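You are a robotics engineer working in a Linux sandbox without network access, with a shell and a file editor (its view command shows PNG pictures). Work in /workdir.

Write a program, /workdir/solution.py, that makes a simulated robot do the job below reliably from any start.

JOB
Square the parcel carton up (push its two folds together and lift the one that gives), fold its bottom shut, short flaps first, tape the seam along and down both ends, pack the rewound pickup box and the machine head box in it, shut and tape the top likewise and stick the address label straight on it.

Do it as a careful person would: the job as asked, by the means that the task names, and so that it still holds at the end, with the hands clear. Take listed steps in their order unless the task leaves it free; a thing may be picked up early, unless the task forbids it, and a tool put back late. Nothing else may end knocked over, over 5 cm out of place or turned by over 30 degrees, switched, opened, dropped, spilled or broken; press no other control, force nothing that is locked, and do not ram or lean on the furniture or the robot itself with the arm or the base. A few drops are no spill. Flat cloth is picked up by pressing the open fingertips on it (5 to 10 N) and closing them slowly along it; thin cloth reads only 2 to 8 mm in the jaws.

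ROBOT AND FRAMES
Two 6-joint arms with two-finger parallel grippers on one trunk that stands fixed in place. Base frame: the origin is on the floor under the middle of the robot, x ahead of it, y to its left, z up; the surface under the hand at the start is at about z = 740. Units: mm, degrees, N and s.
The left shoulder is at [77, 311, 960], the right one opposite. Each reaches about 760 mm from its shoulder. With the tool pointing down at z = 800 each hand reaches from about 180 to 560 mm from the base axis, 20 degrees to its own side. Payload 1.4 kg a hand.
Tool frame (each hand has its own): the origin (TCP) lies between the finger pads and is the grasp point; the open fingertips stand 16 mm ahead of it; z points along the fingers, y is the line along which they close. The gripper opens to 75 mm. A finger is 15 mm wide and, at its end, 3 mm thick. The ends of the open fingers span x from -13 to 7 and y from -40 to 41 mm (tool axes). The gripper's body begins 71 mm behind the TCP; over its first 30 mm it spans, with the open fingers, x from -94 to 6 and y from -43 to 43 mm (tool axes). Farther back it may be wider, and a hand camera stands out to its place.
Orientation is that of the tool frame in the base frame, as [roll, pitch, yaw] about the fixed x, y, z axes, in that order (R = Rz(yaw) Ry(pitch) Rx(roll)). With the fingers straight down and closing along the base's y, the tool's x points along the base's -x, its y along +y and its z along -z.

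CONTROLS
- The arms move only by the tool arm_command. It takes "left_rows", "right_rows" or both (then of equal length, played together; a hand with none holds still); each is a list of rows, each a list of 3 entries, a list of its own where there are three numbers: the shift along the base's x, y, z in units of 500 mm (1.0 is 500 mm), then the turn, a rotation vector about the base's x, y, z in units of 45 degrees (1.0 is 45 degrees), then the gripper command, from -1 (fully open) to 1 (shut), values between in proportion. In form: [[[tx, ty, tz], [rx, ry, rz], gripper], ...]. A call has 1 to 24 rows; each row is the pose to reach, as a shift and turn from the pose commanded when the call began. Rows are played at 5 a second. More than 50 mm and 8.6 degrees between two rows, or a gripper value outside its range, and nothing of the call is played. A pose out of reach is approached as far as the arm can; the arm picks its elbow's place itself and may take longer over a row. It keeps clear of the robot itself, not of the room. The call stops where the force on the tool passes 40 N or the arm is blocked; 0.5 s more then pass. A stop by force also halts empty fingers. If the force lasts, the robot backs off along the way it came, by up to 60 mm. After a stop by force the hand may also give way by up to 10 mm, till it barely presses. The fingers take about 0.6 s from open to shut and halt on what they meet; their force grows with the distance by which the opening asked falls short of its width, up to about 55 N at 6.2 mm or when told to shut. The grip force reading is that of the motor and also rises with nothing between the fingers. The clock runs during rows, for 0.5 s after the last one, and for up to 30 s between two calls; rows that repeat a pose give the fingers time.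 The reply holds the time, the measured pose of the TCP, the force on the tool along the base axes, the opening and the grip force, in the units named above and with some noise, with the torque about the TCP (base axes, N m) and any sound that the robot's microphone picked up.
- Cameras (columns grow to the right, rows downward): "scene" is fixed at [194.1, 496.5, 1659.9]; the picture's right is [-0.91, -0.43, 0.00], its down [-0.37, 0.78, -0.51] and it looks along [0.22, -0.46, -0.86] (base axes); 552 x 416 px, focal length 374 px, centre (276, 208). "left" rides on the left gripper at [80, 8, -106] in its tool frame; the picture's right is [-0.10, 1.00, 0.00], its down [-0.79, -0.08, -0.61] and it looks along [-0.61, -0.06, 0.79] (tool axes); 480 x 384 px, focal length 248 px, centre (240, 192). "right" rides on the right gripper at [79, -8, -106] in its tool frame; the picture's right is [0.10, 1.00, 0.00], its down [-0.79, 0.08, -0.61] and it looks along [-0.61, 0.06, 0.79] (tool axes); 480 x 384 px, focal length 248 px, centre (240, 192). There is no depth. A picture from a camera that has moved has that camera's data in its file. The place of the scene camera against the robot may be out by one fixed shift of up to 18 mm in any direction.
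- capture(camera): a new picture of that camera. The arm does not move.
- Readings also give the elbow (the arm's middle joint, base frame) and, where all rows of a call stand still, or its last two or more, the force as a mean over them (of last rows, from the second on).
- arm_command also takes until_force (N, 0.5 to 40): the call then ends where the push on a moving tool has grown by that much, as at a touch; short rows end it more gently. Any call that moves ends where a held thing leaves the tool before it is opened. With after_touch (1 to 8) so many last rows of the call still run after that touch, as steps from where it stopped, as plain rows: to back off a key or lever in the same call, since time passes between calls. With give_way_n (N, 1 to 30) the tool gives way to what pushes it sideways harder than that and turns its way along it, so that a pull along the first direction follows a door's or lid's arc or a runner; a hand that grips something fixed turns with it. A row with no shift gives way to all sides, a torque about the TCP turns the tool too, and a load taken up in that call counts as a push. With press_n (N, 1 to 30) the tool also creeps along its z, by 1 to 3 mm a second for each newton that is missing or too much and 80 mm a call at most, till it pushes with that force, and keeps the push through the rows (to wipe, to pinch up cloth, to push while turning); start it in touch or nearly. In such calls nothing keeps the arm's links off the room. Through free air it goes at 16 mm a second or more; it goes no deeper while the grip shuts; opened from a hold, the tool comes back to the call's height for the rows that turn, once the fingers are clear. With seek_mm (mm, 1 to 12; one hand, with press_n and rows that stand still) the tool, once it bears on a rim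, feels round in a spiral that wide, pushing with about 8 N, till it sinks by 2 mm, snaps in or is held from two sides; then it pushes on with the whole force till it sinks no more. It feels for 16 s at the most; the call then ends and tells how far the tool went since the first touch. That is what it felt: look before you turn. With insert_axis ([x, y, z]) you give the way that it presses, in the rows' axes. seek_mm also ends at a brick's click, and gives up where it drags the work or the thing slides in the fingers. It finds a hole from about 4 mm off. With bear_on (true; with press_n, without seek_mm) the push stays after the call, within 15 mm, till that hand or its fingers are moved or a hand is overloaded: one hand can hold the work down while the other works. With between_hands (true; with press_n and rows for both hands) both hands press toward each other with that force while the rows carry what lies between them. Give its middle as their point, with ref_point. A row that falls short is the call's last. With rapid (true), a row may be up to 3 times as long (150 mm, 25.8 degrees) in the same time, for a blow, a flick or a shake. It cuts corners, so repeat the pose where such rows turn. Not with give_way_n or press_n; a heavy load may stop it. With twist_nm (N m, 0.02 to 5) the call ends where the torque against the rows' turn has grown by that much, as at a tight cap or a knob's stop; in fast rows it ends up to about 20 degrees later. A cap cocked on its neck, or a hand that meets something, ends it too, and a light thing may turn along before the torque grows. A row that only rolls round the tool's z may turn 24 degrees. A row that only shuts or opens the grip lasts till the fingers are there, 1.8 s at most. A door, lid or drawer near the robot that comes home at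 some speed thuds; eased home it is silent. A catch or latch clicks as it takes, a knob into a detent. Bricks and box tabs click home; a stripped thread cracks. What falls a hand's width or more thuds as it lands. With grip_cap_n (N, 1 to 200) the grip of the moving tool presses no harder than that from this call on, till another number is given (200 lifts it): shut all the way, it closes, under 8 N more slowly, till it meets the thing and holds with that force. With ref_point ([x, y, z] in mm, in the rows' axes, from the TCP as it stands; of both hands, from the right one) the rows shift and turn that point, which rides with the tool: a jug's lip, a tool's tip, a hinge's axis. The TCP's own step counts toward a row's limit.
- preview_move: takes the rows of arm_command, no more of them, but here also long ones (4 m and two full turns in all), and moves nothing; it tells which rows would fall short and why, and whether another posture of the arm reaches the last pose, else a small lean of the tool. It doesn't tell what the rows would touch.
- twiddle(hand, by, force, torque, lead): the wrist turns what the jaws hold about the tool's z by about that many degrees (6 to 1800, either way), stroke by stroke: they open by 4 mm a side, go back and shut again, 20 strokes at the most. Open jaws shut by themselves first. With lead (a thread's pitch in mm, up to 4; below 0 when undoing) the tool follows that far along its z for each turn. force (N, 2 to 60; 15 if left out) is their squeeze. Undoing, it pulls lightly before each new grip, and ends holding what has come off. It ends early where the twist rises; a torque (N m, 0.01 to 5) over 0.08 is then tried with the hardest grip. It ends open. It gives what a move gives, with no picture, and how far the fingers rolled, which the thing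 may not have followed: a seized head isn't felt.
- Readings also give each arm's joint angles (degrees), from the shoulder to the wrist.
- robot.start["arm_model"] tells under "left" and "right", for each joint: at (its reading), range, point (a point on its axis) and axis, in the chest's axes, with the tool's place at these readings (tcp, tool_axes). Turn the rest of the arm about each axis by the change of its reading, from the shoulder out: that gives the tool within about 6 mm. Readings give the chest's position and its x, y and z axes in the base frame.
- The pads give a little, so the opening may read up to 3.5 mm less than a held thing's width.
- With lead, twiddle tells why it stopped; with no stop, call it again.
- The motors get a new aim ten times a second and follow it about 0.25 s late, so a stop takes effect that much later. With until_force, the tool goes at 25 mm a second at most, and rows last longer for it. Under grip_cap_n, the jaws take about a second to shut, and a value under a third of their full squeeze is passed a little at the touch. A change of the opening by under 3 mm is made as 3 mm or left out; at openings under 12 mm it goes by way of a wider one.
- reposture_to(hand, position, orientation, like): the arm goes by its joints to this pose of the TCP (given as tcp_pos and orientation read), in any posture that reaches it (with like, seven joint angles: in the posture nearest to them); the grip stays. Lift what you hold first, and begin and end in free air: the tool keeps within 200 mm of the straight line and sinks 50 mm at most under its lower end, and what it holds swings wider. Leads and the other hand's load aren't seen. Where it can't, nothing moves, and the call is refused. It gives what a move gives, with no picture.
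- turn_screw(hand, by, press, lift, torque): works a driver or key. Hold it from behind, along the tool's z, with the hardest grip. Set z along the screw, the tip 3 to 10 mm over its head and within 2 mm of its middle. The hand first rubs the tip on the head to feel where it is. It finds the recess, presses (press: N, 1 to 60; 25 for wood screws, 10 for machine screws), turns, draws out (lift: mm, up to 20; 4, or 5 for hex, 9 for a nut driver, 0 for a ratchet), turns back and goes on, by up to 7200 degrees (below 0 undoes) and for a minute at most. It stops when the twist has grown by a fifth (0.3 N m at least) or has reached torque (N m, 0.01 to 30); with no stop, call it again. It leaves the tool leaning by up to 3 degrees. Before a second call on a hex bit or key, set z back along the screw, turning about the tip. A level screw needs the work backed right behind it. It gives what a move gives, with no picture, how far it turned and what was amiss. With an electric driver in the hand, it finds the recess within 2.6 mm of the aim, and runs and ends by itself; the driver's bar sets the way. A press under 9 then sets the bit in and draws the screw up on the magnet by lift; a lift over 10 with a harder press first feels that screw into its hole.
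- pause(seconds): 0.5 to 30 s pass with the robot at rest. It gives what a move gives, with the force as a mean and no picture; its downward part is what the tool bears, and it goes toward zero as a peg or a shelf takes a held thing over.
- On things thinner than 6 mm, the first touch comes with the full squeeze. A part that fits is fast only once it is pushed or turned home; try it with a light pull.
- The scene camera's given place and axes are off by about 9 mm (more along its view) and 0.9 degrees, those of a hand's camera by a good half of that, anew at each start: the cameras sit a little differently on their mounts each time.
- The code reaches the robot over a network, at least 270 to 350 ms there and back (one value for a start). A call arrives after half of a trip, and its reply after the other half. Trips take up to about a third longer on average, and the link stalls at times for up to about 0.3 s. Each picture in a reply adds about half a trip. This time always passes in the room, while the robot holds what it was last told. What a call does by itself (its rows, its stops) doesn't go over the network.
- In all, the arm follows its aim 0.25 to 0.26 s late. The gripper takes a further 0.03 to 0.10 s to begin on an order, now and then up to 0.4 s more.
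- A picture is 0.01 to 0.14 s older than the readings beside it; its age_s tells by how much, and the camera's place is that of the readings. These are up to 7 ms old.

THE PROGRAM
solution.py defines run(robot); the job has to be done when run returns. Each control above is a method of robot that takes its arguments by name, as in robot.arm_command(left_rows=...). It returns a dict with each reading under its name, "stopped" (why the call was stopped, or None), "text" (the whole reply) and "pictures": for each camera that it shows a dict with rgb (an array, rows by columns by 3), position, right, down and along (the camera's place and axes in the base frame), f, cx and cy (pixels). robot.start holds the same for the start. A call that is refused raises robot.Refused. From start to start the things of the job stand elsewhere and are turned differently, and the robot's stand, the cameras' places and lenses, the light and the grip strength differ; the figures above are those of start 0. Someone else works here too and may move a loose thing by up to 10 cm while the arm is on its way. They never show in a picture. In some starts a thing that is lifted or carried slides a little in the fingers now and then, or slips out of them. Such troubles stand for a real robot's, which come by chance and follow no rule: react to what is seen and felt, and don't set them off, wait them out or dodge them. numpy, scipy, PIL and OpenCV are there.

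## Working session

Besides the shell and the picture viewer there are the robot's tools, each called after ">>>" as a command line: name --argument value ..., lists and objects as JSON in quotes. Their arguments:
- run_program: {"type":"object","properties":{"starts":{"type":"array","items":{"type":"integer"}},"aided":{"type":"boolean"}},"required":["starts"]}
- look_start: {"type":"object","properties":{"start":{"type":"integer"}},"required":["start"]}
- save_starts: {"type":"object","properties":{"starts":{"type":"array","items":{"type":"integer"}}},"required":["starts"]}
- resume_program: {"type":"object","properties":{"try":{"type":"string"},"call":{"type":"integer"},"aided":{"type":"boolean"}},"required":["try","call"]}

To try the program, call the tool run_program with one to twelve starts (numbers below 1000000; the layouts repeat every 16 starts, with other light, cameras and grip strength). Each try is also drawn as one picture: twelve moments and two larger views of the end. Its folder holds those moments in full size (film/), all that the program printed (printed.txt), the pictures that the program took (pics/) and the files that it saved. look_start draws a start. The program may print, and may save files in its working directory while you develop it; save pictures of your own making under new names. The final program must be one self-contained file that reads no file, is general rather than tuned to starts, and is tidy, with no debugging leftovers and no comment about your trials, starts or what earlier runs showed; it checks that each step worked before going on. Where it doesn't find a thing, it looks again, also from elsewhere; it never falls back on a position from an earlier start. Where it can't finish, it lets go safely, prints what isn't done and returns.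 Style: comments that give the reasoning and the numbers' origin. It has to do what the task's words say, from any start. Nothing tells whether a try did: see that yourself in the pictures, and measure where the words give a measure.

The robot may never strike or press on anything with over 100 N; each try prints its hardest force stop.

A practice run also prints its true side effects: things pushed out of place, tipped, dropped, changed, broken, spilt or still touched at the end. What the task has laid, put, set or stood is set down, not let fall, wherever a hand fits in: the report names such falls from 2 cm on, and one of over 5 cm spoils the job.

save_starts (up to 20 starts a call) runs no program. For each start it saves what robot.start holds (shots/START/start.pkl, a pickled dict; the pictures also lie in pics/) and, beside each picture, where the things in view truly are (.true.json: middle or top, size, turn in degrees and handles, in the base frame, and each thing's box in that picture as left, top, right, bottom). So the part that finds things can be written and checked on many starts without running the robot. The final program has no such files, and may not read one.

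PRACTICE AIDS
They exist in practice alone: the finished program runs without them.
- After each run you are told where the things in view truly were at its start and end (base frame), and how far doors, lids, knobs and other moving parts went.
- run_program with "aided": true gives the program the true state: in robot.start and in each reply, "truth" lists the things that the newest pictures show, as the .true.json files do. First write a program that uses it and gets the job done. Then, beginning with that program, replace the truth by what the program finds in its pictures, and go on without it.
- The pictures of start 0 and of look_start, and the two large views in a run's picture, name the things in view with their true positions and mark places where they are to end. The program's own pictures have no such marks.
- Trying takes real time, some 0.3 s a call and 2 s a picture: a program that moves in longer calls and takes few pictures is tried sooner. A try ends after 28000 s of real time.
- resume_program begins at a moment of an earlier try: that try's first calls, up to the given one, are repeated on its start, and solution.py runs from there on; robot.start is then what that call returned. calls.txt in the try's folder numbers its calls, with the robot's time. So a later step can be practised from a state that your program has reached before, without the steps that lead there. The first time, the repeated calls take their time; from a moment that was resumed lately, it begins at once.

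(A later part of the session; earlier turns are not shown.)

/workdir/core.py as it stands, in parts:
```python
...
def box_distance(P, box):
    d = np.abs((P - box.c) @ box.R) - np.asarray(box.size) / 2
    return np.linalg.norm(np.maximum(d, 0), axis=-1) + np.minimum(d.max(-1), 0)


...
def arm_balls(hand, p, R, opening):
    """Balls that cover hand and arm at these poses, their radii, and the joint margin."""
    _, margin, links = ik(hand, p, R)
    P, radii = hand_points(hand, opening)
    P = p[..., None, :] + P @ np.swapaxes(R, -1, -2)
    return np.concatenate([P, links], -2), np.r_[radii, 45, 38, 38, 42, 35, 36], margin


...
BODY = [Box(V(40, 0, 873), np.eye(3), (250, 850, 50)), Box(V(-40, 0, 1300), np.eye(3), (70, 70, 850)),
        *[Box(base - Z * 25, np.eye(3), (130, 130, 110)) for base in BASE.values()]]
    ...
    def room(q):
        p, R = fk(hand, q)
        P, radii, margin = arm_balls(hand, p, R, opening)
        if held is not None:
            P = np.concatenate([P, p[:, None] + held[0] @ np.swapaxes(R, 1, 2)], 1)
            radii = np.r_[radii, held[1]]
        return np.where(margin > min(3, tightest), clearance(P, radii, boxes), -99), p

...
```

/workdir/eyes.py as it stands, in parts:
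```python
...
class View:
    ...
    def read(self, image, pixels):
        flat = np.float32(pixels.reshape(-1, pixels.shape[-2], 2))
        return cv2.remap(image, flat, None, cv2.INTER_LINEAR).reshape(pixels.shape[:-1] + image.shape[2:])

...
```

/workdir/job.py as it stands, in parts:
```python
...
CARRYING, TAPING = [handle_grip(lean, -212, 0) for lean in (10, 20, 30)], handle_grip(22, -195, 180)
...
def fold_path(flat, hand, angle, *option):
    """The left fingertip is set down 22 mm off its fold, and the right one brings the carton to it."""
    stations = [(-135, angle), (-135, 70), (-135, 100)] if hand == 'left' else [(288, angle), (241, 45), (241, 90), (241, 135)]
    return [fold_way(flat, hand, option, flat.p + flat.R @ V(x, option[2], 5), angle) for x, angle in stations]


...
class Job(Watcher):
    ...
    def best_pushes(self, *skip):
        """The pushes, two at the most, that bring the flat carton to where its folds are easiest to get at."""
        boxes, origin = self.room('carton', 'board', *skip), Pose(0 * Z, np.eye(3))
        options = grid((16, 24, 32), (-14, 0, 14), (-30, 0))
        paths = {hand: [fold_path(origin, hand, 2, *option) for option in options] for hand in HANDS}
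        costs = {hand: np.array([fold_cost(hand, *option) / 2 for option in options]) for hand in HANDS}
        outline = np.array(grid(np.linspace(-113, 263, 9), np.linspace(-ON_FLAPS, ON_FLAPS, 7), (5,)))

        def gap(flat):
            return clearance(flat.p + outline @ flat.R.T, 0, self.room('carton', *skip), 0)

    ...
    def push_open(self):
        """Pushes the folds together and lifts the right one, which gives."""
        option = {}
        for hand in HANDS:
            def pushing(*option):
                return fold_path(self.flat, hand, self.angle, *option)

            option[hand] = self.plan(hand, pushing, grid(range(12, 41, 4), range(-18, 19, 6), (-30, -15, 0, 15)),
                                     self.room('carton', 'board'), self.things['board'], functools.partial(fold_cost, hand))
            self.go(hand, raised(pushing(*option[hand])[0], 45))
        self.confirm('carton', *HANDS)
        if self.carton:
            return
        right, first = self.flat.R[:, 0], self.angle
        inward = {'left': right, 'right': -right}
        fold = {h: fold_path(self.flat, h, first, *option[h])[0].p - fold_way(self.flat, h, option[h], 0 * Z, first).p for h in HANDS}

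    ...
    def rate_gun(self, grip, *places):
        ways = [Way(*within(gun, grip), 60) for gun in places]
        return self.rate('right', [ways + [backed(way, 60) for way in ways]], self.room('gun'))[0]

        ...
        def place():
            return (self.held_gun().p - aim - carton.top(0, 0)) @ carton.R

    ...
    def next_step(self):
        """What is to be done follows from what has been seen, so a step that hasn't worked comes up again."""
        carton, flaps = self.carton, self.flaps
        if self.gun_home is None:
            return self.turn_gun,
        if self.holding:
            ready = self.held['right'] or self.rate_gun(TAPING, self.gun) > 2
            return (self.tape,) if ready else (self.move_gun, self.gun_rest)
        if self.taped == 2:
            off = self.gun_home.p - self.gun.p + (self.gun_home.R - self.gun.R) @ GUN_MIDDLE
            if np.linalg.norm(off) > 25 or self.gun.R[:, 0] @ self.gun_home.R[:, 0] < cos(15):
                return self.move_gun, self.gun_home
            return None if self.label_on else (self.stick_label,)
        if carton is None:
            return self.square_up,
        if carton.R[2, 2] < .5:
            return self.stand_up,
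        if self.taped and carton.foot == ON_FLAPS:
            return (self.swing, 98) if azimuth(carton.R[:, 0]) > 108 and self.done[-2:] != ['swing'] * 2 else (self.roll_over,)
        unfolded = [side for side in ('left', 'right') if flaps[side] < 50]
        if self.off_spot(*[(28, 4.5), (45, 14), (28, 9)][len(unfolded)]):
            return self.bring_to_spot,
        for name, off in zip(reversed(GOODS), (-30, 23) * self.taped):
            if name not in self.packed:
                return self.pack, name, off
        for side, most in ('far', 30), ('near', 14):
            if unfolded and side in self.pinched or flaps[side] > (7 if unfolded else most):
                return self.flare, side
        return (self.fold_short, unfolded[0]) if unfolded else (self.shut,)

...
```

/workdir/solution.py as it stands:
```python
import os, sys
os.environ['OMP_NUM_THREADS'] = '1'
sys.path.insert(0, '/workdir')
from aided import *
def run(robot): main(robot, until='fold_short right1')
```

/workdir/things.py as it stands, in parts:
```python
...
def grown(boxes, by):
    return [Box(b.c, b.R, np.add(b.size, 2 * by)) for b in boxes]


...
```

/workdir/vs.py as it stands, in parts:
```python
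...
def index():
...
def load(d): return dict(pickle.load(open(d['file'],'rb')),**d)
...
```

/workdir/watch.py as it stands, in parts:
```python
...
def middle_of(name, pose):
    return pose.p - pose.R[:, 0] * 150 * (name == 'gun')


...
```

```bash
cd /workdir; grep -v "closing\|landing\|plan " runs/091_start18/log.txt | cut -c1-170; echo; grep  "see\|==\|TROUB\|bias\|survey" runs/091_start46/log.txt | cut -c1-150
```

```text
   see #12 rewound pickup box 1v [444 16 170] err[-3 -56 84] o0.00 i0.00 s0.00 e40
   see #12 machine head box 1v [408 -79 140] err[-129 -145 54] o0.01 i0.38 s1.00 e11
   see #16 rewound pickup box 1v [535 65 86] err[88 -7 0] o0.46 i0.59 s1.00
   see #16 gun 1v [611 -387 240] err[89 259 71] o0.00 i0.00 s0.00 e40
   see #21 rewound pickup box 1v [534 49 76] err[87 -23 -10] o0.35 i0.31 s0.62 e7
   see #21 gun 1v [591 -361 200] err[69 285 31] o0.00 i0.00 s0.00 e40
   see #25 rewound pickup box 1v [342 -77 0] err[-105 -149 -86] o0.00 i0.00 s0.00 e40
   see #25 machine head box 1v [342 -77 0] err[-195 -143 -86] o0.00 i0.00 s0.00 e40
spot [360 -120 740] edge 199
survey err carton[0 -1 0] gun[-0 -1 0] feeder[-1 -1 0] rewound[-1 -1 0] machine[-1 -1 0]
== turn_gun1 call 25 t51 real 63 |  in[395 -196 818] y-125 t0
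   see #29 gun 2v [522 -648 -10] err[0 -3 1] o0.84 i0.90 s0.80
#32 t67 gun taken l:e[-2 -4 -4]F[-1 -0 0]o0 r:e[2 -1 -2]F[-1 0 2]o22 
   see #39 gun 2v [572 -594 20] err[-0 -0 1] o0.83 i0.87 s0.85
#39 t76 gun put r:e[-1 3 -5]F[-0 0 2]o60 
== square_up1 call 39 t76 real 92 |  in[395 -196 818] y-125 t0
   see #43 carton 2v [386 -288 55 2 -0 0 -0 0] err[-1 -3 0 -0] o0.95 i0.99 s0.60
   see #49 carton 1v [356 -265 53 2 -0 0 -0 0] err[1 -2 0 -0] o0.97 i1.00 s0.99
   see #53 carton 2v [356 -265 53 2 0 0 -0 0] err[1 -2 0 -0] o0.81 i0.99 s0.26
   see #59 carton 1v [336 -299 56 2 0 0 -0 0] err[-1 -2 -0 -0] o0.98 i0.99 s0.97
   see #67 carton 3v [336 -296 55 2 -0 0 -0 -0] err[-1 -0 -1 -0] o0.87 i0.93 s0.65
  #76 ! right hand out of reach, approached as far as the arm can: row 2 (row 2: the arm would meet the robot's body; short by 6.0 mm and 0.0 degrees)
  #79 ! right hand out of reach, approached as far as the arm can: row 1 (row 1: the arm would meet the robot's body; short by 8.0 mm and 2.0 degrees)
  #82 ! right hand out of reach, approached as far as the arm can: row 1 (row 1: the arm would meet the robot's body; short by 6.0 mm and 2.0 degrees)
  #85 ! right hand out of reach, approached as far as the arm can: row 1 (row 1: the arm would meet the robot's body; short by 7.0 mm and 2.0 degrees)
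  #88 ! right hand out of reach, approached as far as the arm can: row 1 (row 1: the arm would meet the robot's body; short by 8.0 mm and 2.0 degrees)
  #91 ! right hand out of reach, approached as far as the arm can: row 1 (row 1: the arm would meet the robot's body; short by 8.0 mm and 2.0 degrees)
  #94 ! right hand out of reach, approached as far as the arm can: row 1 (row 1: the arm would meet the robot's body; short by 6.0 mm and 2.0 degrees)
  #97 ! right hand out of reach, approached as far as the arm can: row 1 (row 1: the arm would meet the robot's body; short by 6.0 mm and 1.0 degrees)
  #100 ! right hand out of reach, approached as far as the arm can: row 1 (row 1: the arm would meet the robot's body; short by 7.0 mm and 1.0 degrees)
  TROUBLE the carton has not opened @ square_up:161 push_open:238
== regroup1 call 102 t182 real 222 |  in[351 -193 818] y-123 t0
   see #113 carton 1v [346 -283 57 2 0 0 -0 0] err[-0 -2 -0 -0] o0.98 i0.99 s0.99
== square_up1 call 113 t201 real 258 |  in[351 -193 818] y-123 t0
   see #118 carton 2v [347 -281 57 2 -0 0 -0 -0] err[1 1 -0 -0] o0.89 i0.91 s0.24
   see #124 carton 1v [330 -314 60 2 0 0 -0 0] err[-1 -2 -0 -0] o1.00 i1.00 s0.96
   see #132 carton 3v [330 -312 59 2 -0 0 -0 -0] err[-0 -1 -1 -0] o0.96 i0.99 s0.68
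  #144 ! right hand out of reach, approached as far as the arm can: row 2 (row 2: the arm would meet the robot's body; short by 5.0 mm and 1.0 degrees)
  #147 ! right hand out of reach, approached as far as the arm can: row 4 (row 4: the arm would meet the robot's body; short by 10.0 mm and 3.0 degrees)
  TROUBLE a fingertip has slipped over its fold @ square_up:161 push_open:228
== regroup1 call 149 t269 real 335 |  in[323 -239 818] y-110 t0
   see #160 carton 1v [337 -329 70 2 0 0 -0 0] err[0 -2 1 -0] o0.98 i1.00 s1.00
== square_up1 call 160 t288 real 353 |  in[323 -240 818] y-111 t0
   see #168 carton 3v [337 -327 69 2 -0 0 -0 -0] err[0 1 -0 -0] o0.96 i1.00 s0.75
#187 t339 opened l:e[0 5 1]F[-1 -6 -5]o0 r:e[1 3 2]F[1 2 -1]o32 
#188 t341 upright l:e[1 5 0]F[-1 -5 -5]o0 r:e[-2 2 -4]F[1 1 -7]o31 
#191 t349 overbent l:e[-1 7 -5]F[-0 -2 0]o0 r:e[-11 -13 -2]F[3 7 -14]o31 
   see #197 carton 1v [363 -228 72 82 0 0 0 -0] err[-1 0 1 -0] o0.91 i0.99 s1.00
== stand_up1 call 197 t360 real 449 | lW=82 in[325 -204 818] y-109 t0
   see #202 carton 2v [363 -228 72 82 0 0 0 -0] err[-1 -0 1 0] o0.92 i0.99 s0.74
#204 t376 pinched l:e[-1 -1 -0]F[0 0 0]o75 r:e[5 -3 11]F[-1 0 -3]o3 
#206 t381 hanging r:e[9 5 18]F[2 -0 -6]o2 | fT=8 lW=92 in[298 -199 918] y-55 t53
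#223 t408 dragged r:e[3 0 0]F[-1 -0 0]o2 
   see #231 carton 1v [357 -127 129 84 1 -1 1 6] err[-0 0 0 -1 0 -1 0 -1] o0.96 i0.96 s1.00
== flare far1 call 231 t420 real 534 | bB=7 lW=84 in[353 -121 911] y-51 t90
   see #235 carton 2v [356 -124 130 84 3 -3 -0 8] err[-1 3 1 -0 2 -3 -0 1] o0.90 i0.98 s0.62
#238 t435 flared l:e[2 1 -2]F[-2 -2 -6]o2 r:e[0 -1 -1]F[-0 0 1]o75 
   see #247 carton 1v [354 -129 130 84 1 -1 2 -6] err[-3 -1 -0 -0 0 -1 2 -3] o0.87 i0.96 s1.00
== fold_short left1 call 247 t447 real 563 | bB=-3 lW=84 in[352 -121 911] y-50 t90
   see #251 carton 2v [355 -128 129 84 3 -1 -0 -4] err[-2 -1 -1 0 2 -1 -0 -2] o0.89 i0.97 s0.26
#252 t463 folding 80 l:e[2 -2 -0]F[-0 0 0]o75 r:e[-3 2 2]F[0 0 -5]o0 
#254 t466 folded left r:e[-2 -2 -2]F[0 0 -4]o0 | bB=-3 lB=133 lW=87 in[356 -130 911] y-52 t90
   see #260 carton 1v [353 -126 128 87 68 -1 1 -6] err[-3 -0 0 -0 -4 -1 2 -3] o0.76 i0.96 s1.00
== fold_short right1 call 260 t476 real 598 | bB=-3 lB=71 lW=87 in[354 -123 911] y-52 t90
bias [0.4, 0.2, -0.0, 0.0, -1.7, 1.7, -2.5, 3.1, 0.1] [0.3, 0.1, 0.1, 1.6, -1.2, 4.9, 6.6, -3.9, -0.4]

   see #12 rewound pickup box 1v [356 142 150] err[-126 -127 61] o0.00 i0.00 s0.00 e40
   see #12 machine head box 1v [365 136 150] err[-27 -135 61] o0.00 i0.00 s0.00 e40
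   see #17 gun 1v [524 -258 -0] err[-97 307 -4] o0.00 i0.00 s0.01 e40
   see #22 rewound pickup box 1v [453 168 81] err[-29 -101 -8] o0.25 i0.69 s0.65 e14
   see #22 machine head box 1v [451 157 81] err[59 -114 -8] o0.12 i0.16 s1.00 e40
   see #22 gun 1v [367 -648 330] err[-254 -82 -34] o0.00 i0.00 s0.01 e40
   see #26 rewound pickup box 1v [280 117 0] err[-202 -152 -89] o0.00 i0.00 s0.00 e40
   see #26 machine head box 1v [280 117 0] err[-112 -154 -89] o0.00 i0.00 s0.00 e40
survey err carton[-6 2 -0] gun[-6 1 0] feeder[-6 2 -0] rewound[-5 2 -0] machine[-5 2 0]
== turn_gun1 call 26 t56 real 70 |  in[366 -146 818] y-106 t0
   see #30 gun 2v [615 -566 3] err[-6 -0 -1] o0.74 i0.85 s0.74
   see #40 gun 2v [653 -582 20] err[-6 1 0] o0.76 i0.83 s0.75
== square_up1 call 40 t83 real 103 |  in[366 -146 818] y-106 t0
   see #45 carton 2v [382 -230 74 2 -0 0 -0 0] err[-5 2 -0 -0] o1.00 i0.91 s0.36
   see #52 carton 1v [368 -300 76 4 0 0 -0 0] err[-6 2 0 2] o0.97 i0.99 s0.93
   see #57 carton 2v [369 -300 76 2 -0 0 0 -0] err[-5 2 0 -0] o0.94 i0.96 s0.39
   see #63 carton 1v [358 -333 78 3 0 0 -0 0] err[-7 1 -0 1] o0.96 i0.99 s0.97
   see #71 carton 3v [358 -333 77 2 1 0 -0 0] err[-7 1 -1 -0 1 0 -0 0] o0.92 i1.00 s0.86
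   see #101 carton 1v [391 -222 76 83 0 0 -0 -0] err[-5 2 0 -0] o0.92 i0.99 s1.00
== stand_up1 call 101 t214 real 278 | lW=83 in[355 -204 818] y-104 t0
   see #106 carton 2v [390 -222 76 83 0 0 0 0] err[-6 2 0 -0] o0.90 i0.99 s0.78
   see #130 carton 1v [362 -159 128 86 3 -2 1 2] err[-8 3 -0 0 2 -2 1 0] o0.82 i0.96 s1.00
== flare far1 call 130 t267 real 350 | lW=85 in[366 -157 911] y-52 t90
   see #134 carton 2v [362 -159 128 86 4 -2 1 3] err[-8 3 0 1 3 -2 1 1] o0.80 i0.98 s0.74
   see #146 carton 1v [364 -156 127 85 4 -2 7 -4] err[-8 2 0 0 3 -2 6 -2] o0.96 i0.94 s1.00
== fold_short left1 call 146 t295 real 381 | bB=-3 lW=85 in[368 -153 911] y-53 t90
   see #151 carton 2v [364 -156 128 84 4 -3 1 -4] err[-8 3 1 -1 2 -3 1 -1] o0.84 i0.97 s0.33
   see #160 carton 1v [362 -156 126 87 72 -3 6 -6] err[-10 1 1 -1 0 -3 8 -3] o0.82 i0.96 s1.00
== fold_short right1 call 160 t325 real 413 | bB=-3 lB=71 lW=87 in[370 -154 911] y-55 t90
bias [0.1, 0.3, 0.2, 4.4, 0.0, 1.2, 6.2, 2.1, 0.1] [-0.2, -0.0, -0.0, -1.4, 0.6, -1.7, -11.9, -1.3, -0.5]
```

```bash
cd /workdir && export OMP_NUM_THREADS=1 && grep -n "plan right pushing" runs/091_start18/log.txt; sed -n '/^def hand_points/,/^def find_route/p' core.py; python - <<'E'
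from vs import *
np.set_printoptions(precision=0,suppress=True,linewidth=200)
for n in 67,132,168:
    d=pickle.load(open(f'runs/091_start18/rec/{n:04d}.pkl','rb')); p,R=d['reading']['right']
    for dz in 45,35:
        P,r,m=arm_balls('right',p-Z*dz,R,18)
        print(n,p-Z*dz,[ (round(float((box_distance(P,b)-r).min())),int((box_distance(P,b)-r).argmin()),P[(box_distance(P,b)-r).argmin()]) for b in (BODY[0],BODY[3])],len(P))
E
```

```text
25:   plan right pushing (8, 0) 46
30:   plan right pushing (24, 0) 30
36:   plan right pushing (32, 0, 0) 38
63:   plan right pushing (8, 0) 29
69:   plan right pushing (32, 0, 0) 38
85:   plan right pushing (32, 0, -15) 22
def hand_points(hand, opening):
    """Balls (middles in tool axes, radii) that cover the fin-shaped fingers, body and camera."""
    balls = []
    for side in (-1, 1):
        for z, x0, x1, thick in [(15, -7, 6, 3), (0, -17, 7, 4), (-18, -32, 8, 7), (-38, -50, 10, 14),
                                 (-50, -68, 11, 18), (-60, -92, 12, 21), (-70, -92, 12, 21)]:
            for x in np.linspace(x0, x1, 2 + int((x1 - x0) / 30)):
                balls += [(x, side * opening / 2, z, 0), (x, side * (opening / 2 + thick), z, 0)]
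    balls += [(x, y, z, 0) for x in (-90, -44, 6) for y in (-43, 0, 43) for z in (-71, -85)]
    balls += [(-44, 0, -105, 30), (-44, 0, -135, 30), (-72, 0, -95, 18), (10, 0, -110, 8),
              (45, 0, -110, 8), (82, 8 if hand == 'left' else -8, -108, 18)]
    balls = np.array(balls, float)
    return balls[:, :3], balls[:, 3]


def arm_balls(hand, p, R, opening):
    """Balls that cover hand and arm at these poses, their radii, and the joint margin."""
    _, margin, links = ik(hand, p, R)
    P, radii = hand_points(hand, opening)
    P = p[..., None, :] + P @ np.swapaxes(R, -1, -2)
    return np.concatenate([P, links], -2), np.r_[radii, 45, 38, 38, 42, 35, 36], margin


# The robot's own platform and mast, measured in the scene camera's pictures.
BODY = [Box(V(40, 0, 873), np.eye(3), (250, 850, 50)), Box(V(-40, 0, 1300), np.eye(3), (70, 70, 850)),
        *[Box(base - Z * 25, np.eye(3), (130, 130, 110)) for base in BASE.values()]]


def clearance(P, radii, boxes, floor=TABLE):
    """Least distance of each set of balls from the table and the boxes."""
    d = (P[..., 2] - radii).min(-1) - floor
    for box in boxes:
        d = np.minimum(d, (box_distance(P, box) - radii).min(-1))
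    return d


def arm_boxes(hand, p, R, opening):
    """The arm as an obstacle for the other one."""
    links = ik(hand, p, R)[2]
    boxes = [Box(p + R @ V(*c), R, size) for c, size in
             [((-5, 0, -4), (26, opening + 12, 40)), ((-21, 0, -34), (62, opening + 28, 22)),
              ((-41, 0, -58), (104, opening + 42, 28)), ((-44, 0, -85), (100, 86, 30)),
              ((-44, 0, -135), (64, 64, 70)), ((50, 0, -108), (100, 44, 36))]]
    for a, b in (BASE[hand], links[0]), (links[0], links[3]), (links[3], links[4]), (links[4], links[5]):
        boxes.append(Box((a + b) / 2, frame(b - a, V(.3, .5, .8)), (76, 76, np.linalg.norm(b - a) + 60)))
    return boxes


def find_route(hand, start, goal, opening, boxes, held=None):
67 [ 217. -479.  762.] [(47, 123, array([ 108., -489.,  843.])), (112, 123, array([ 108., -489.,  843.]))] 130
67 [ 217. -479.  772.] [(46, 123, array([ 108., -489.,  853.])), (109, 123, array([ 108., -489.,  853.]))] 130
132 [ 220. -502.  762.] [(76, 123, array([ 112., -518.,  843.])), (140, 123, array([ 112., -518.,  843.]))] 130
132 [ 220. -502.  772.] [(75, 123, array([ 112., -518.,  853.])), (138, 123, array([ 112., -518.,  853.]))] 130
168 [ 247. -526.  763.] [(117, 123, array([ 144., -560.,  845.])), (152, 124, array([ 168., -478., 1145.]))] 130
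168 [ 247. -526.  773.] [(117, 123, array([ 144., -560.,  855.])), (153, 124, array([ 166., -474., 1150.]))] 130
```

```bash
cd /workdir && sed -n '/== gun1/,$p' runs/089_start2/log.txt | cut -c1-200 | head -30; echo; sed -n '/== gun1/,$p' runs/089_start10/log.txt | cut -c1-200 | head -40; echo; grep -A12 "== square" runs/089_start8/log.txt | cut -c1-160
```

```text
== gun1 call 464 t795 real 1460
#472 t814 gun put r:e[-1 2 -4]F[-1 -0 1]o60 | bB=90 fB=90 lB=90 lW=90 rB=90 in[366 -134 911] y-58 t90
== find3 call 472 t814 real 1501
   plan left parking (-10, 260, 50, 10) 22
   plan right parking (20, 260, 50, 10) 22
   found [366 -134 866] az 122 off [0 -1 0] shear 90.1 bB=90 fB=90 lB=90 lW=90 rB=90 in[366 -134 911] y-58 t90
== swing call 478 t824 real 1514
   plan right swinging (0, 30, 0) 47
== find3b call 483 t839 real 1543
   plan left parking (-10, 260, 50, 10) 22
   plan right parking (10, 260, 50, 10) 22
   found [351 -125 866] az 119 off [-56 -6 0] shear 90.1 bB=90 fB=90 lB=90 lW=90 rB=90 in[351 -125 911] y-61 t90
== roll call 488 t845 real 1558
   plan left rolling (-10, -90) 27
   plan right rolling (-50, 90) 12
#498 t862 squeezed l:e[3 -1 4]F[3 -7 -0]o75 r:e[-4 1 1]F[-3 6 -0]o75 | bB=90 fB=90 lB=90 lW=90 rB=90 in[350 -123 911] y-62 t90
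#500 t866 lifted l:e[3 -3 5]F[3 -5 2]o75 r:e[-3 -1 -0]F[-3 7 1]o75 | bB=90 fB=90 lB=90 lW=90 rB=90 in[383 -108 944] y-62 t124
#502 t869 carried l:e[3 -4 8]F[1 -7 1]o75 r:e[-0 1 2]F[-1 8 1]o75 | bB=90 fB=90 lB=90 lW=90 rB=90 in[385 -114 945] y-78 t125
#506 t874 laid l:e[5 -4 13]F[1 -8 -1]o75 r:e[-4 1 5]F[0 9 -2]o75 | bB=90 bT=3 fB=90 lB=90 lW=90 rB=90 in[385 -114 945] y-78 t177
== find4 call 507 t878 real 1633
   plan left parking (0, 260, 50, 10) 22
   plan right parking (20, 260, 50, 10) 22
   plan right viewing (80, 380, 60) 24
   found [341 -123 818] az 102 off [-74 -15 0] shear 90.1 bB=90 bT=3 fB=90 lB=90 lW=90 rB=90 in[385 -114 945] y-78 t177
== stand2 call 515 t894 real 1657
   plan right stand (-25, 45, 1, 44, 16) 6
Traceback (most recent call last):
  File "/workdir/aided.py", line 140, in main
    try: step(); break
         ~~~~^^

== gun1 call 321 t604 real 1097
#329 t623 gun put r:e[-1 -0 -5]F[-1 0 2]o60 | bB=90 fB=90 lB=90 lW=90 rB=90 in[360 -127 911] y-53 t90
== find3 call 329 t623 real 1149
   plan left parking (-10, 260, 50, 10) 22
   plan right parking (80, 215, 10, 0) 22
   found [360 -127 866] az 127 off [0 0 0] shear 90.1 bB=90 fB=90 lB=90 lW=90 rB=90 in[360 -127 911] y-53 t90
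== swing call 334 t630 real 1161
   plan right swinging (0, 30, 0) 43
== find3b call 339 t647 real 1191
   plan left parking (-10, 260, 50, 10) 22
   plan right parking (80, 215, 10, 0) 22
   found [417 -90 866] az 104 off [8 17 0] shear 90.1 bB=90 fB=90 lB=90 lW=90 rB=90 in[417 -90 911] y-76 t90
== roll call 345 t658 real 1211
   plan left rolling (-10, -90) 66
   plan right rolling (-20, 90) 25
#355 t676 squeezed l:e[-0 -2 3]F[2 -7 0]o75 r:e[-2 3 1]F[-1 7 0]o75 | bB=90 fB=90 lB=90 lW=90 rB=90 in[418 -90 911] y-76 t90
#357 t680 lifted l:e[2 -4 10]F[1 -7 0]o75 r:e[-1 1 2]F[-2 7 1]o75 | bB=90 fB=90 lB=90 lW=90 rB=90 in[429 -85 907] y-74 t161
#359 t683 carried l:e[3 -3 9]F[1 -8 0]o75 r:e[2 0 -3]F[-2 6 3]o75 | bB=90 fB=90 lB=90 lW=90 rB=90 in[362 -118 905] y-76 t159
#363 t689 laid l:e[1 -2 8]F[2 -9 -1]o75 r:e[-4 3 8]F[-1 8 -2]o75 | bB=90 fB=90 lB=90 lW=90 rB=90 in[362 -118 905] y-76 t180
== find4 call 364 t693 real 1289
   plan left parking (0, 260, 50, 10) 22
   plan right parking (80, 215, 10, 0) 22
   plan right viewing (80, 380, 60) 24
   found [319 -129 818] az 104 off [-97 -20 0] shear 90.1 bB=90 fB=90 lB=90 lW=90 rB=90 in[362 -118 905] y-76 t180
== stand2 call 374 t716 real 1330
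   plan right stand (-25, 45, 1, 32, 8) -1
  #379 !  right hand out of reach, approached as far as the arm can: row 5 (row 5: the arm would meet the robot's body; short by 5.0 mm and 6.0 degrees)
  #381 !  right hand out of reach, approached as far as the arm can: row 1 (row 1: the arm would meet the robot's body; short by 3.0 mm and 5.0 degrees)
  #383 !  right hand out of reach, approached as far as the arm can: row 1 (row 1: the arm would meet the robot's body; short by 4.0 mm and 5.0 degrees)
Traceback (most recent call last):
  File "/workdir/aided.py", line 140, in main
    try: step(); break
         ~~~~^^
  File "/workdir/job.py", line 510, in stand_up
    self.go('right', stand(*option)[0])
    ~~~~~~~^^^^^^^^^^^^^^^^^^^^^^^^^^^^
  File "/workdir/job.py", line 246, in go
    raise Trouble(f'the {hand} hand finds no free way')
job.Trouble: the right hand finds no free way


== square call 23 t35 real 60
   plan right pushing (40, 0) 28
   plan left parking (20, 260, 50, 10) 22
   plan right parking (-10, 260, 50, 10) 22
   flat [513 -226 740] off [-3 10 0] -116 angle 2
   plan right pushing (40, 0) 20
   plan left parking (20, 260, 50, 10) 22
   plan right parking (-10, 260, 50, 10) 22
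   flat [433 -212 740] off [-6 6 0] -104 angle 2
   plan right pushing (24, 180) 25
   plan left parking (20, 260, 50, 10) 22
   plan right parking (-10, 260, 50, 10) 22
   flat [356 -156 740] off [-121 43 0] -53 angle 2
```

```bash
cd /workdir && export OMP_NUM_THREADS=1 && python - <<'E'
def sub(f,a,b,n=1):
    s=open(f).read(); assert s.count(a)==n,(f,a,s.count(a)); open(f,'w').write(s.replace(a,b))
def cut(f,a,b,new):
    s=open(f).read(); assert s.count(a)==1,(f,a,s.count(a)); i=s.index(a); j=s.index(b,i) if b else len(s); open(f,'w').write(s[:i]+new+s[j:])
f='job.py'
sub(f,"[(288, angle), (241, 45), (241, 90), (241, 135)]","[(288, angle), (222, angle), (241, 45), (241, 90), (241, 135)]")
sub(f,"boxes, origin = self.room('carton', 'board', *skip), Pose","boxes, origin = self.room('carton', 'board', *skip) + grown(BODY, 12), Pose")
sub(f,"""                                     self.room('carton', 'board'), self.things['board'], functools.partial(fold_cost, hand))""",
"""                                     self.room('carton', 'board') + grown(BODY, 12), self.things['board'],
                                     functools.partial(fold_cost, hand))""")
cut(f,"        if self.holding:\n            ready","        if carton is None:\n            return self.square_up",'''        place = self.gun_home if self.taped == 2 else self.gun_rest
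        astray = (np.linalg.norm(middle_of('gun', place) - middle_of('gun', self.gun)) > 25
                  or self.gun.R[:, 0] @ place.R[:, 0] < cos(14))
        if self.holding and (self.held['right'] or not astray or self.rate_gun(TAPING, self.gun) > 5):
            return self.tape,
        if astray:
            return self.move_gun, place
        if self.taped == 2:
            return None if self.label_on else (self.stick_label,)
''')
E
sed -i "s/main(robot, until='fold_short right1')/main(robot)/" solution.py; python -c "import aided"
```

```text
(no output)
```

>>> run_program --starts '[96,97,98,100,101,102,104,105,106,108,109,111]' --aided true

```text
start 96: the program ran to its end; ended at 1010 s after 475 calls; force stops 0; side effects: none; picture: runs/092_start96/film.png
truly, at the start (base frame, mm): rewound pickup box middle [609.0, 105.0, 772.0], turned -174.0 degrees; parcel carton inside top [478.0, -128.0, 818.0], turned -108.0 degrees; machine head box middle [600.0, 195.0, 769.0], turned -174.0 degrees; address label middle [450.0, 135.0, 827.0], turned 96.0 degrees; parcel carton back bottom flap middle [390.0, -257.0, 751.0], turned to 0.0 degrees (shut 90.0, open 0.0); parcel carton front bottom flap middle [436.0, -114.0, 742.0], turned to 0.0 degrees (shut 90.0, open 0.0); parcel carton left bottom flap middle [450.0, -82.0, 748.0], turned to 0.0 degrees (shut 90.0, open 0.0); parcel carton back wall middle [474.0, -284.0, 751.0], turned to 178.0 degrees (shut 90.0, open 0.0); parcel carton left wall middle [531.0, -108.0, 748.0], turned to 2.0 degrees (shut 90.0, open 0.0); label feeder middle [424.0, 132.0, 789.0], turned 96.0 degrees; parcel carton back top flap middle [559.0, -311.0, 751.0], turned to 0.0 degrees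 (shut 90.0, open 0.0); parcel carton front top flap middle [605.0, -169.0, 742.0], turned to 0.0 degrees (shut 90.0, open 0.0); parcel carton left top flap middle [612.0, -134.0, 748.0], turned to 0.0 degrees (shut 90.0, open 0.0)
truly, at the end (base frame, mm): parcel carton middle [442.0, -103.0, 792.0], turned -49.0 degrees; rewound pickup box middle [609.0, 105.0, 772.0], turned -174.0 degrees; parcel carton inside top [384.0, -153.0, 748.0], turned -49.0 degrees; machine head box middle [589.0, 218.0, 769.0], turned 171.0 degrees; address label middle [438.0, 140.0, 827.0], turned 84.0 degrees; parcel carton back top flap middle [326.0, -203.0, 881.0], turned to 1.1 degrees (shut 90.0, open 0.0); parcel carton right top flap middle [457.0, -238.0, 877.0], turned to -0.1 degrees (shut 90.0, open 0.0); label feeder middle [412.0, 143.0, 789.0], turned 84.0 degrees; parcel carton back wall middle [326.0, -203.0, 792.0], turned to 90.4 degrees (shut 90.0, open 0.0); parcel carton right wall middle [456.0, -238.0, 792.0], turned to 89.6 degrees (shut 90.0, open 0.0); parcel carton left top flap middle [311.0, -68.0, 877.0], turned to 0.3 degrees (shut 90.0, open 0.0); olive work board middle [517.0, 141.0, 746.0], turned 96.0 degrees; parcel carton front top flap middle [440.0, -104.0, 881.0], turned to 3.9 degrees (shut 90.0, open 0.0); parcel carton right bottom flap middle [432.0, -209.0, 746.0], turned to 89.8 degrees (shut 90.0, open 0.0); parcel carton back bottom flap middle [355.0, -178.0, 742.0], turned to 90.0 degrees (shut 90.0, open 0.0); red tape gun middle [431.0, -616.0, 769.0], turned 30.0 degrees
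truly, parts that move: parcel carton back bottom flap turns from 90 (shut) to 0 (open) degrees: 0 at the start, -15.5 to 90.3 on the way, 90 at the end; parcel carton front bottom flap turns from 90 (shut) to 0 (open) degrees: 0 at the start, -1.5 to 90.3 on the way, 90.1 at the end; parcel carton left bottom flap turns from 90 (shut) to 0 (open) degrees: 0 at the start, 0 to 137.7 on the way, 89.8 at the end; parcel carton back wall turns from 90 (shut) to 0 (open) degrees: 178 at the start, 45 to 178 on the way, 90.4 at the end; parcel carton left wall turns from 90 (shut) to 0 (open) degrees: 2 at the start, 2 to 135 on the way, 89.6 at the end; parcel carton back top flap turns from 90 (shut) to 0 (open) degrees: 0 at the start, -6 to 6.1 on the way, 1.1 at the end; parcel carton front top flap turns from 90 (shut) to 0 (open) degrees: 0 at the start, -14.6 to 15.5 on the way, 3.9 at the end; parcel carton left top flap turns from 90 (shut) to 0 (open) degrees: 0 at the start, 0 to 0.4 on the way, 0.3 at the end
failed in regroup2

start 97: the program ran to its end; ended at 1365 s after 660 calls; force stops 0; side effects: none; picture: runs/092_start97/film.png
truly, at the start (base frame, mm): parcel carton middle [400.0, -219.0, 742.0], turned -83.0 degrees; rewound pickup box middle [526.0, 109.0, 772.0], turned -144.0 degrees; parcel carton inside top [356.0, -224.0, 818.0], turned -83.0 degrees; machine head box middle [473.0, 182.0, 769.0], turned -144.0 degrees; address label middle [374.0, 55.0, 827.0], turned 126.0 degrees; parcel carton left bottom flap middle [311.0, -195.0, 748.0], turned to 0.0 degrees (shut 90.0, open 0.0); parcel carton front bottom flap middle [312.0, -230.0, 742.0], turned to 0.0 degrees (shut 90.0, open 0.0); parcel carton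 left wall middle [395.0, -184.0, 748.0], turned to 2.0 degrees (shut 90.0, open 0.0); parcel carton back bottom flap middle [331.0, -379.0, 751.0], turned to 0.0 degrees (shut 90.0, open 0.0); parcel carton left top flap middle [480.0, -173.0, 748.0], turned to 0.0 degrees (shut 90.0, open 0.0); parcel carton back wall middle [419.0, -367.0, 751.0], turned to 178.0 degrees (shut 90.0, open 0.0); parcel carton front top flap middle [488.0, -207.0, 742.0], turned to 0.0 degrees (shut 90.0, open 0.0); parcel carton back top flap middle [507.0, -356.0, 751.0], turned to 0.0 degrees (shut 90.0, open 0.0); label feeder middle [353.0, 40.0, 789.0], turned 126.0 degrees; olive work board middle [428.0, 94.0, 746.0], turned 126.0 degrees
truly, at the end (base frame, mm): parcel carton middle [484.0, -229.0, 792.0], turned -84.0 degrees; address label middle [431.0, -237.0, 845.0], turned -176.0 degrees; parcel carton left top flap middle [400.0, -164.0, 839.0], turned to 89.7 degrees (shut 90.0, open 0.0); parcel carton back top flap middle [369.0, -242.0, 843.0], turned to 90.0 degrees (shut 90.0, open 0.0); parcel carton front top flap middle [446.0, -233.0, 843.0], turned to 90.0 degrees (shut 90.0, open 0.0); parcel carton left wall middle [396.0, -126.0, 792.0], turned to 89.6 degrees (shut 90.0, open 0.0); parcel carton back wall middle [331.0, -246.0, 792.0], turned to 90.4 degrees (shut 90.0, open 0.0); parcel carton right top flap middle [415.0, -311.0, 839.0], turned to 89.7 degrees (shut 90.0, open 0.0); parcel carton right wall middle [420.0, -348.0, 792.0], turned to 89.6 degrees (shut 90.0, open 0.0); label feeder middle [345.0, 44.0, 789.0], turned 122.0 degrees; olive work board middle [428.0, 94.0, 746.0], turned 126.0 degrees; red tape gun middle [427.0, -630.0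, 769.0], turned 23.0 degrees; carton leaflet middle [738.0, -289.0, 873.0], turned -91.0 degrees
truly, parts that move: parcel carton left bottom flap turns from 90 (shut) to 0 (open) degrees: 0 at the start, 0 to 134.8 on the way, 89.7 at the end; parcel carton front bottom flap turns from 90 (shut) to 0 (open) degrees: 0 at the start, -1.5 to 90.3 on the way, 90 at the end; parcel carton left wall turns from 90 (shut) to 0 (open) degrees: 2 at the start, 2 to 135 on the way, 89.6 at the end; parcel carton back bottom flap turns from 90 (shut) to 0 (open) degrees: 0 at the start, -36.9 to 90.3 on the way, 90 at the end; parcel carton left top flap turns from 90 (shut) to 0 (open) degrees: 0 at the start, -0.1 to 129.1 on the way, 89.7 at the end; parcel carton back wall turns from 90 (shut) to 0 (open) degrees: 178 at the start, 45 to 178 on the way, 90.4 at the end; parcel carton front top flap turns from 90 (shut) to 0 (open) degrees: 0 at the start, -20.2 to 90.1 on the way, 90 at the end; parcel carton back top flap turns from 90 (shut) to 0 (open) degrees: 0 at the start, -3.5 to 90.3 on the way, 90 at the end
failed in stick_label3

start 98: the program ran to its end; ended at 909 s after 481 calls; force stops 0; side effects: boxed tuners is still touched; picture: runs/092_start98/film.png
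truly, at the start (base frame, mm): rewound pickup box middle [447.0, 72.0, 772.0], turned 86.0 degrees; parcel carton inside top [395.0, -196.0, 818.0], turned -125.0 degrees; machine head box middle [537.0, 66.0, 769.0], turned 86.0 degrees; address label middle [502.0, 224.0, 827.0], turned -4.0 degrees; parcel carton front bottom flap middle [359.0, -170.0, 742.0], turned to 0.0 degrees (shut 90.0, open 0.0); parcel carton left bottom flap middle [382.0, -144.0, 748.0], turned to 0.0 degrees (shut 90.0, open 0.0); parcel carton back bottom flap middle [273.0, -293.0, 751.0], turned to 0.0 degrees (shut 90.0, open 0.0); parcel carton left wall middle [452.0, -192.0, 748.0], turned to 2.0 degrees (shut 90.0, open 0.0); parcel carton back wall middle [346.0, -344.0, 751.0], turned to 178.0 degrees (shut 90.0, open 0.0); parcel carton left top flap middle [521.0, -241.0, 748.0], turned to 0.0 degrees (shut 90.0, open 0.0); parcel carton front top flap middle [504.0, -272.0, 742.0], turned to 0.0 degrees (shut 90.0, open 0.0); parcel carton back top flap middle [419.0, -395.0, 751.0], turned to 0.0 degrees (shut 90.0, open 0.0); label feeder middle [504.0, 250.0, 789.0], turned -4.0 degrees; olive work board middle [498.0, 157.0, 746.0], turned -4.0 degrees
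truly, at the end (base frame, mm): parcel carton middle [414.0, -122.0, 792.0], turned -53.0 degrees; rewound pickup box middle [447.0, 72.0, 772.0], turned 86.0 degrees; parcel carton inside top [353.0, -168.0, 748.0], turned -53.0 degrees; machine head box middle [535.0, 60.0, 775.0], turned 86.0 degrees; address label middle [502.0, 224.0, 827.0], turned -4.0 degrees; olive work board middle [498.0, 157.0, 746.0], turned -4.0 degrees; label feeder middle [504.0, 249.0, 789.0], turned -4.0 degrees; parcel carton front top flap middle [414.0, -122.0, 881.0], turned to 0.4 degrees (shut 90.0, open 0.0); parcel carton front bottom flap middle [384.0, -145.0, 742.0], turned to 90.1 degrees (shut 90.0, open 0.0); parcel carton left wall middle [286.0, -79.0, 792.0], turned to 89.4 degrees (shut 90.0, open 0.0); parcel carton left bottom flap middle [309.0, -109.0, 746.0], turned to 89.8 degrees (shut 90.0, open 0.0); parcel carton left top flap middle [286.0, -78.0, 877.0], turned to -1.3 degrees (shut 90.0, open 0.0); parcel carton right bottom flap middle [397.0, -227.0, 746.0], turned to 89.8 degrees (shut 90.0, open 0.0); carton leaflet middle [742.0, -200.0, 873.0], turned -94.0 degrees; parcel carton back bottom flap middle [323.0, -192.0, 742.0], turned to 90.0 degrees (shut 90.0, open 0.0); parcel carton right wall middle [420.0, -258.0, 792.0], turned to 89.4 degrees (shut 90.0, open 0.0)
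truly, parts that move: parcel carton front bottom flap turns from 90 (shut) to 0 (open) degrees: 0 at the start, -1.5 to 90.3 on the way, 90.1 at the end; parcel carton left bottom flap turns from 90 (shut) to 0 (open) degrees: 0 at the start, 0 to 133.4 on the way, 89.8 at the end; parcel carton back bottom flap turns from 90 (shut) to 0 (open) degrees: 0 at the start, -34 to 90.3 on the way, 90 at the end; parcel carton left wall turns from 90 (shut) to 0 (open) degrees: 2 at the start, 2 to 135 on the way, 89.4 at the end; parcel carton back wall turns from 90 (shut) to 0 (open) degrees: 178 at the start, 45 to 178 on the way, 90.6 at the end; parcel carton left top flap turns from 90 (shut) to 0 (open) degrees: 0 at the start, -1.3 to 11.8 on the way, -1.3 at the end; parcel carton front top flap turns from 90 (shut) to 0 (open) degrees: 0 at the start, -19.9 to 10.8 on the way, 0.4 at the end; parcel carton back top flap turns from 90 (shut) to 0 (open) degrees: 0 at the start, -4 to 6.5 on the way, 0.9 at the end
failed in regroup2

start 100: the program ran to its end; ended at 1549 s after 751 calls; force stops 0; side effects: tape gun is still touched; picture: runs/092_start100/film.png
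truly, at the start (base frame, mm): parcel carton middle [458.0, -96.0, 742.0], turned -78.0 degrees; rewound pickup box middle [414.0, 144.0, 772.0], turned 111.0 degrees; parcel carton inside top [414.0, -105.0, 818.0], turned -78.0 degrees; machine head box middle [498.0, 176.0, 769.0], turned 111.0 degrees; address label middle [401.0, 305.0, 827.0], turned 21.0 degrees; parcel carton left bottom flap middle [368.0, -79.0, 748.0], turned to 0.0 degrees (shut 90.0, open 0.0); parcel carton front bottom flap middle [371.0, -114.0, 742.0], turned to 0.0 degrees (shut 90.0, open 0.0); label feeder middle [392.0, 329.0, 789.0], turned 21.0 degrees; parcel carton left wall middle [451.0, -61.0, 748.0], turned to 2.0 degrees (shut 90.0, open 0.0); parcel carton back bottom flap middle [402.0, -261.0, 751.0], turned to 0.0 degrees (shut 90.0, open 0.0); parcel carton right bottom flap middle [412.0, -294.0, 744.0], turned to -0.0 degrees (shut 90.0, open 0.0); parcel carton left top flap middle [534.0, -44.0, 748.0], turned to 0.0 degrees (shut 90.0, open 0.0); parcel carton back wall middle [488.0, -242.0, 751.0], turned to 178.0 degrees (shut 90.0, open 0.0); parcel carton front top flap middle [545.0, -78.0, 742.0], turned to 0.0 degrees (shut 90.0, open 0.0); olive work board middle [425.0, 242.0, 746.0], turned 21.0 degrees; parcel carton back top flap middle [575.0, -224.0, 751.0], turned to 0.0 degrees (shut 90.0, open 0.0)
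truly, at the end (base frame, mm): parcel carton middle [420.0, -75.0, 792.0], turned -52.0 degrees; address label middle [401.0, 305.0, 827.0], turned 21.0 degrees; red tape gun middle [213.0, 66.0, 1100.0], turned -50.0 degrees; label feeder middle [392.0, 329.0, 789.0], turned 21.0 degrees; olive work board middle [425.0, 242.0, 746.0], turned 21.0 degrees; parcel carton left top flap middle [314.0, -64.0, 839.0], turned to 89.9 degrees (shut 90.0, open 0.0); parcel carton left wall middle [291.0, -34.0, 792.0], turned to 89.7 degrees (shut 90.0, open 0.0); parcel carton front top flap middle [390.0, -98.0, 843.0], turned to 90.2 degrees (shut 90.0, open 0.0); parcel carton back top flap middle [329.0, -146.0, 843.0], turned to 90.1 degrees (shut 90.0, open 0.0)
truly, parts that move: parcel carton left bottom flap turns from 90 (shut) to 0 (open) degrees: 0 at the start, 0 to 132.1 on the way, 89.7 at the end; parcel carton front bottom flap turns from 90 (shut) to 0 (open) degrees: 0 at the start, -1.5 to 90.3 on the way, 90 at the end; parcel carton left wall turns from 90 (shut) to 0 (open) degrees: 2 at the start, 2 to 135 on the way, 89.7 at the end; parcel carton back bottom flap turns from 90 (shut) to 0 (open) degrees: 0 at the start, -15 to 90.3 on the way, 90 at the end; parcel carton right bottom flap turns from 90 (shut) to 0 (open) degrees: -0 at the start, -0 to 131.1 on the way, 89.7 at the end; parcel carton left top flap turns from 90 (shut) to 0 (open) degrees: 0 at the start, 0 to 127 on the way, 89.9 at the end; parcel carton back wall turns from 90 (shut) to 0 (open) degrees: 178 at the start, 45 to 178 on the way, 90.3 at the end; parcel carton front top flap turns from 90 (shut) to 0 (open) degrees: 0 at the start, -23.8 to 90.3 on the way, 90.2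 at the end
failed in regroup2

start 101: the program ran to its end; ended at 1084 s after 550 calls; force stops 0; side effects: none; picture: runs/092_start101/film.png
truly, at the start (base frame, mm): parcel carton middle [463.0, -134.0, 742.0], turned -86.0 degrees; rewound pickup box middle [504.0, 95.0, 772.0], turned 162.0 degrees; parcel carton inside top [418.0, -137.0, 818.0], turned -86.0 degrees; machine head box middle [532.0, 181.0, 769.0], turned 162.0 degrees; address label middle [370.0, 185.0, 827.0], turned 72.0 degrees; label feeder middle [345.0, 193.0, 789.0], turned 72.0 degrees; parcel carton front bottom flap middle [374.0, -141.0, 742.0], turned to 0.0 degrees (shut 90.0, open 0.0); parcel carton left bottom flap middle [375.0, -105.0, 748.0], turned to 0.0 degrees (shut 90.0, open 0.0); parcel carton back bottom flap middle [386.0, -290.0, 751.0], turned to 0.0 degrees (shut 90.0, open 0.0); olive work board middle [434.0, 165.0, 746.0], turned 72.0 degrees; parcel carton left wall middle [460.0, -99.0, 748.0], turned to 2.0 degrees (shut 90.0, open 0.0); parcel carton back wall middle [474.0, -283.0, 751.0], turned to 178.0 degrees (shut 90.0, open 0.0); parcel carton front top flap middle [551.0, -127.0, 742.0], turned to 0.0 degrees (shut 90.0, open 0.0); parcel carton left top flap middle [545.0, -92.0, 748.0], turned to 0.0 degrees (shut 90.0, open 0.0); parcel carton back top flap middle [563.0, -277.0, 751.0], turned to 0.0 degrees (shut 90.0, open 0.0); carton leaflet middle [778.0, -171.0, 873.0], turned -96.0 degrees
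truly, at the end (base frame, mm): parcel carton middle [424.0, -85.0, 792.0], turned -55.0 degrees; rewound pickup box middle [514.0, 82.0, 772.0], turned -163.0 degrees; parcel carton inside top [362.0, -129.0, 748.0], turned -55.0 degrees; machine head box middle [403.0, -159.0, 765.0], turned 125.0 degrees; address label middle [370.0, 185.0, 827.0], turned 72.0 degrees; parcel carton right top flap middle [428.0, -221.0, 877.0], turned to -1.1 degrees (shut 90.0, open 0.0); parcel carton back top flap middle [301.0, -174.0, 881.0], turned to 1.3 degrees (shut 90.0, open 0.0); label feeder middle [345.0, 193.0, 789.0], turned 72.0 degrees; parcel carton right wall middle [427.0, -221.0, 793.0], turned to 89.5 degrees (shut 90.0, open 0.0); parcel carton back wall middle [300.0, -175.0, 793.0], turned to 90.5 degrees (shut 90.0, open 0.0); olive work board middle [434.0, 165.0, 746.0], turned 72.0 degrees; parcel carton front top flap middle [424.0, -85.0, 881.0], turned to 1.2 degrees (shut 90.0, open 0.0); parcel carton left top flap middle [297.0, -38.0, 877.0], turned to -1.3 degrees (shut 90.0, open 0.0); parcel carton right bottom flap middle [405.0, -190.0, 746.0], turned to 89.7 degrees (shut 90.0, open 0.0); parcel carton back bottom flap middle [331.0, -153.0, 742.0], turned to 89.9 degrees (shut 90.0, open 0.0); parcel carton left wall middle [297.0, -39.0, 793.0], turned to 89.5 degrees (shut 90.0, open 0.0)
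truly, parts that move: parcel carton front bottom flap turns from 90 (shut) to 0 (open) degrees: 0 at the start, -1.5 to 90.3 on the way, 89.9 at the end; parcel carton left bottom flap turns from 90 (shut) to 0 (open) degrees: 0 at the start, 0 to 142.6 on the way, 89.7 at the end; parcel carton back bottom flap turns from 90 (shut) to 0 (open) degrees: 0 at the start, -16 to 90.3 on the way, 89.9 at the end; parcel carton left wall turns from 90 (shut) to 0 (open) degrees: 2 at the start, 2 to 135 on the way, 89.5 at the end; parcel carton back wall turns from 90 (shut) to 0 (open) degrees: 178 at the start, 45 to 178 on the way, 90.5 at the end; parcel carton front top flap turns from 90 (shut) to 0 (open) degrees: 0 at the start, -18.2 to 16.1 on the way, 1.2 at the end; parcel carton left top flap turns from 90 (shut) to 0 (open) degrees: 0 at the start, -1.4 to 0 on the way, -1.3 at the end; parcel carton back top flap turns from 90 (shut) to 0 (open) degrees: 0 at the start, -6.4 to 6.7 on the way, 1.3 at the end
failed in regroup2

start 102: the program ran to its end; ended at 1141 s after 536 calls; force stops 0; side effects: boxed tuners was dropped, not set down; machine head box was let fall 6 cm into its place; picture: runs/092_start102/film.png
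truly, at the start (base frame, mm): parcel carton middle [381.0, -53.0, 742.0], turned -95.0 degrees; rewound pickup box middle [420.0, 296.0, 772.0], turned 6.0 degrees; parcel carton inside top [337.0, -49.0, 818.0], turned -95.0 degrees; machine head box middle [429.0, 206.0, 769.0], turned 6.0 degrees; address label middle [579.0, 266.0, 827.0], turned -84.0 degrees; parcel carton left bottom flap middle [300.0, -11.0, 748.0], turned to 0.0 degrees (shut 90.0, open 0.0); parcel carton front bottom flap middle [293.0, -46.0, 742.0], turned to 0.0 degrees (shut 90.0, open 0.0); olive work board middle [512.0, 260.0, 746.0], turned -84.0 degrees; parcel carton back bottom flap middle [280.0, -195.0, 751.0], turned to 0.0 degrees (shut 90.0, open 0.0); parcel carton left wall middle [384.0, -18.0, 748.0], turned to 2.0 degrees (shut 90.0, open 0.0); parcel carton back wall middle [369.0, -202.0, 751.0], turned to 178.0 degrees (shut 90.0, open 0.0); label feeder middle [605.0, 269.0, 789.0], turned -84.0 degrees; parcel carton left top flap middle [469.0, -25.0, 748.0], turned to 0.0 degrees (shut 90.0, open 0.0); parcel carton front top flap middle [470.0, -60.0, 742.0], turned to 0.0 degrees (shut 90.0, open 0.0); parcel carton back top flap middle [457.0, -210.0, 751.0], turned to 0.0 degrees (shut 90.0, open 0.0)
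truly, at the end (base frame, mm): parcel carton middle [508.0, -97.0, 742.0], turned -90.0 degrees; rewound pickup box middle [420.0, 296.0, 772.0], turned 6.0 degrees; parcel carton inside top [463.0, -98.0, 818.0], turned -90.0 degrees; machine head box middle [481.0, -122.0, 768.0], turned -89.0 degrees; address label middle [579.0, 266.0, 827.0], turned -84.0 degrees; parcel carton right bottom flap middle [462.0, -172.0, 819.0], turned to 89.7 degrees (shut 90.0, open 0.0); parcel carton right wall middle [509.0, -210.0, 819.0], turned to 89.4 degrees (shut 90.0, open 0.0); parcel carton back bottom flap middle [457.0, -99.0, 857.0], turned to 89.8 degrees (shut 90.0, open 0.0); parcel carton back wall middle [508.0, -99.0, 895.0], turned to 90.6 degrees (shut 90.0, open 0.0); olive work board middle [512.0, 260.0, 746.0], turned -84.0 degrees; red tape gun middle [400.0, -514.0, 769.0], turned 10.0 degrees; parcel carton front bottom flap middle [457.0, -98.0, 780.0], turned to 90.0 degrees (shut 90.0, open 0.0); parcel carton right top flap middle [594.0, -208.0, 818.0], turned to 1.3 degrees (shut 90.0, open 0.0); parcel carton back top flap middle [597.0, -98.0, 894.0], turned to 1.5 degrees (shut 90.0, open 0.0); parcel carton left bottom flap middle [460.0, -25.0, 818.0], turned to 89.7 degrees (shut 90.0, open 0.0); parcel carton left wall middle [507.0, 14.0, 819.0], turned to 89.4 degrees (shut 90.0, open 0.0)
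truly, parts that move: parcel carton left bottom flap turns from 90 (shut) to 0 (open) degrees: 0 at the start, 0 to 135.2 on the way, 89.7 at the end; parcel carton front bottom flap turns from 90 (shut) to 0 (open) degrees: 0 at the start, -1.5 to 90.3 on the way, 90 at the end; parcel carton back bottom flap turns from 90 (shut) to 0 (open) degrees: 0 at the start, -13.2 to 90.3 on the way, 89.8 at the end; parcel carton left wall turns from 90 (shut) to 0 (open) degrees: 2 at the start, 2 to 135 on the way, 89.4 at the end; parcel carton back wall turns from 90 (shut) to 0 (open) degrees: 178 at the start, 45 to 178 on the way, 90.6 at the end; parcel carton left top flap turns from 90 (shut) to 0 (open) degrees: 0 at the start, 0 to 2.5 on the way, 1.4 at the end; parcel carton front top flap turns from 90 (shut) to 0 (open) degrees: 0 at the start, -12.7 to 16.3 on the way, 0.5 at the end; parcel carton back top flap turns from 90 (shut) to 0 (open) degrees: 0 at the start, -4.5 to 4 on the way, 1.5 at the end
failed in regroup2

start 104: the program ran to its end; ended at 1799 s after 881 calls; force stops 0; side effects: tape gun is still touched; picture: runs/092_start104/film.png
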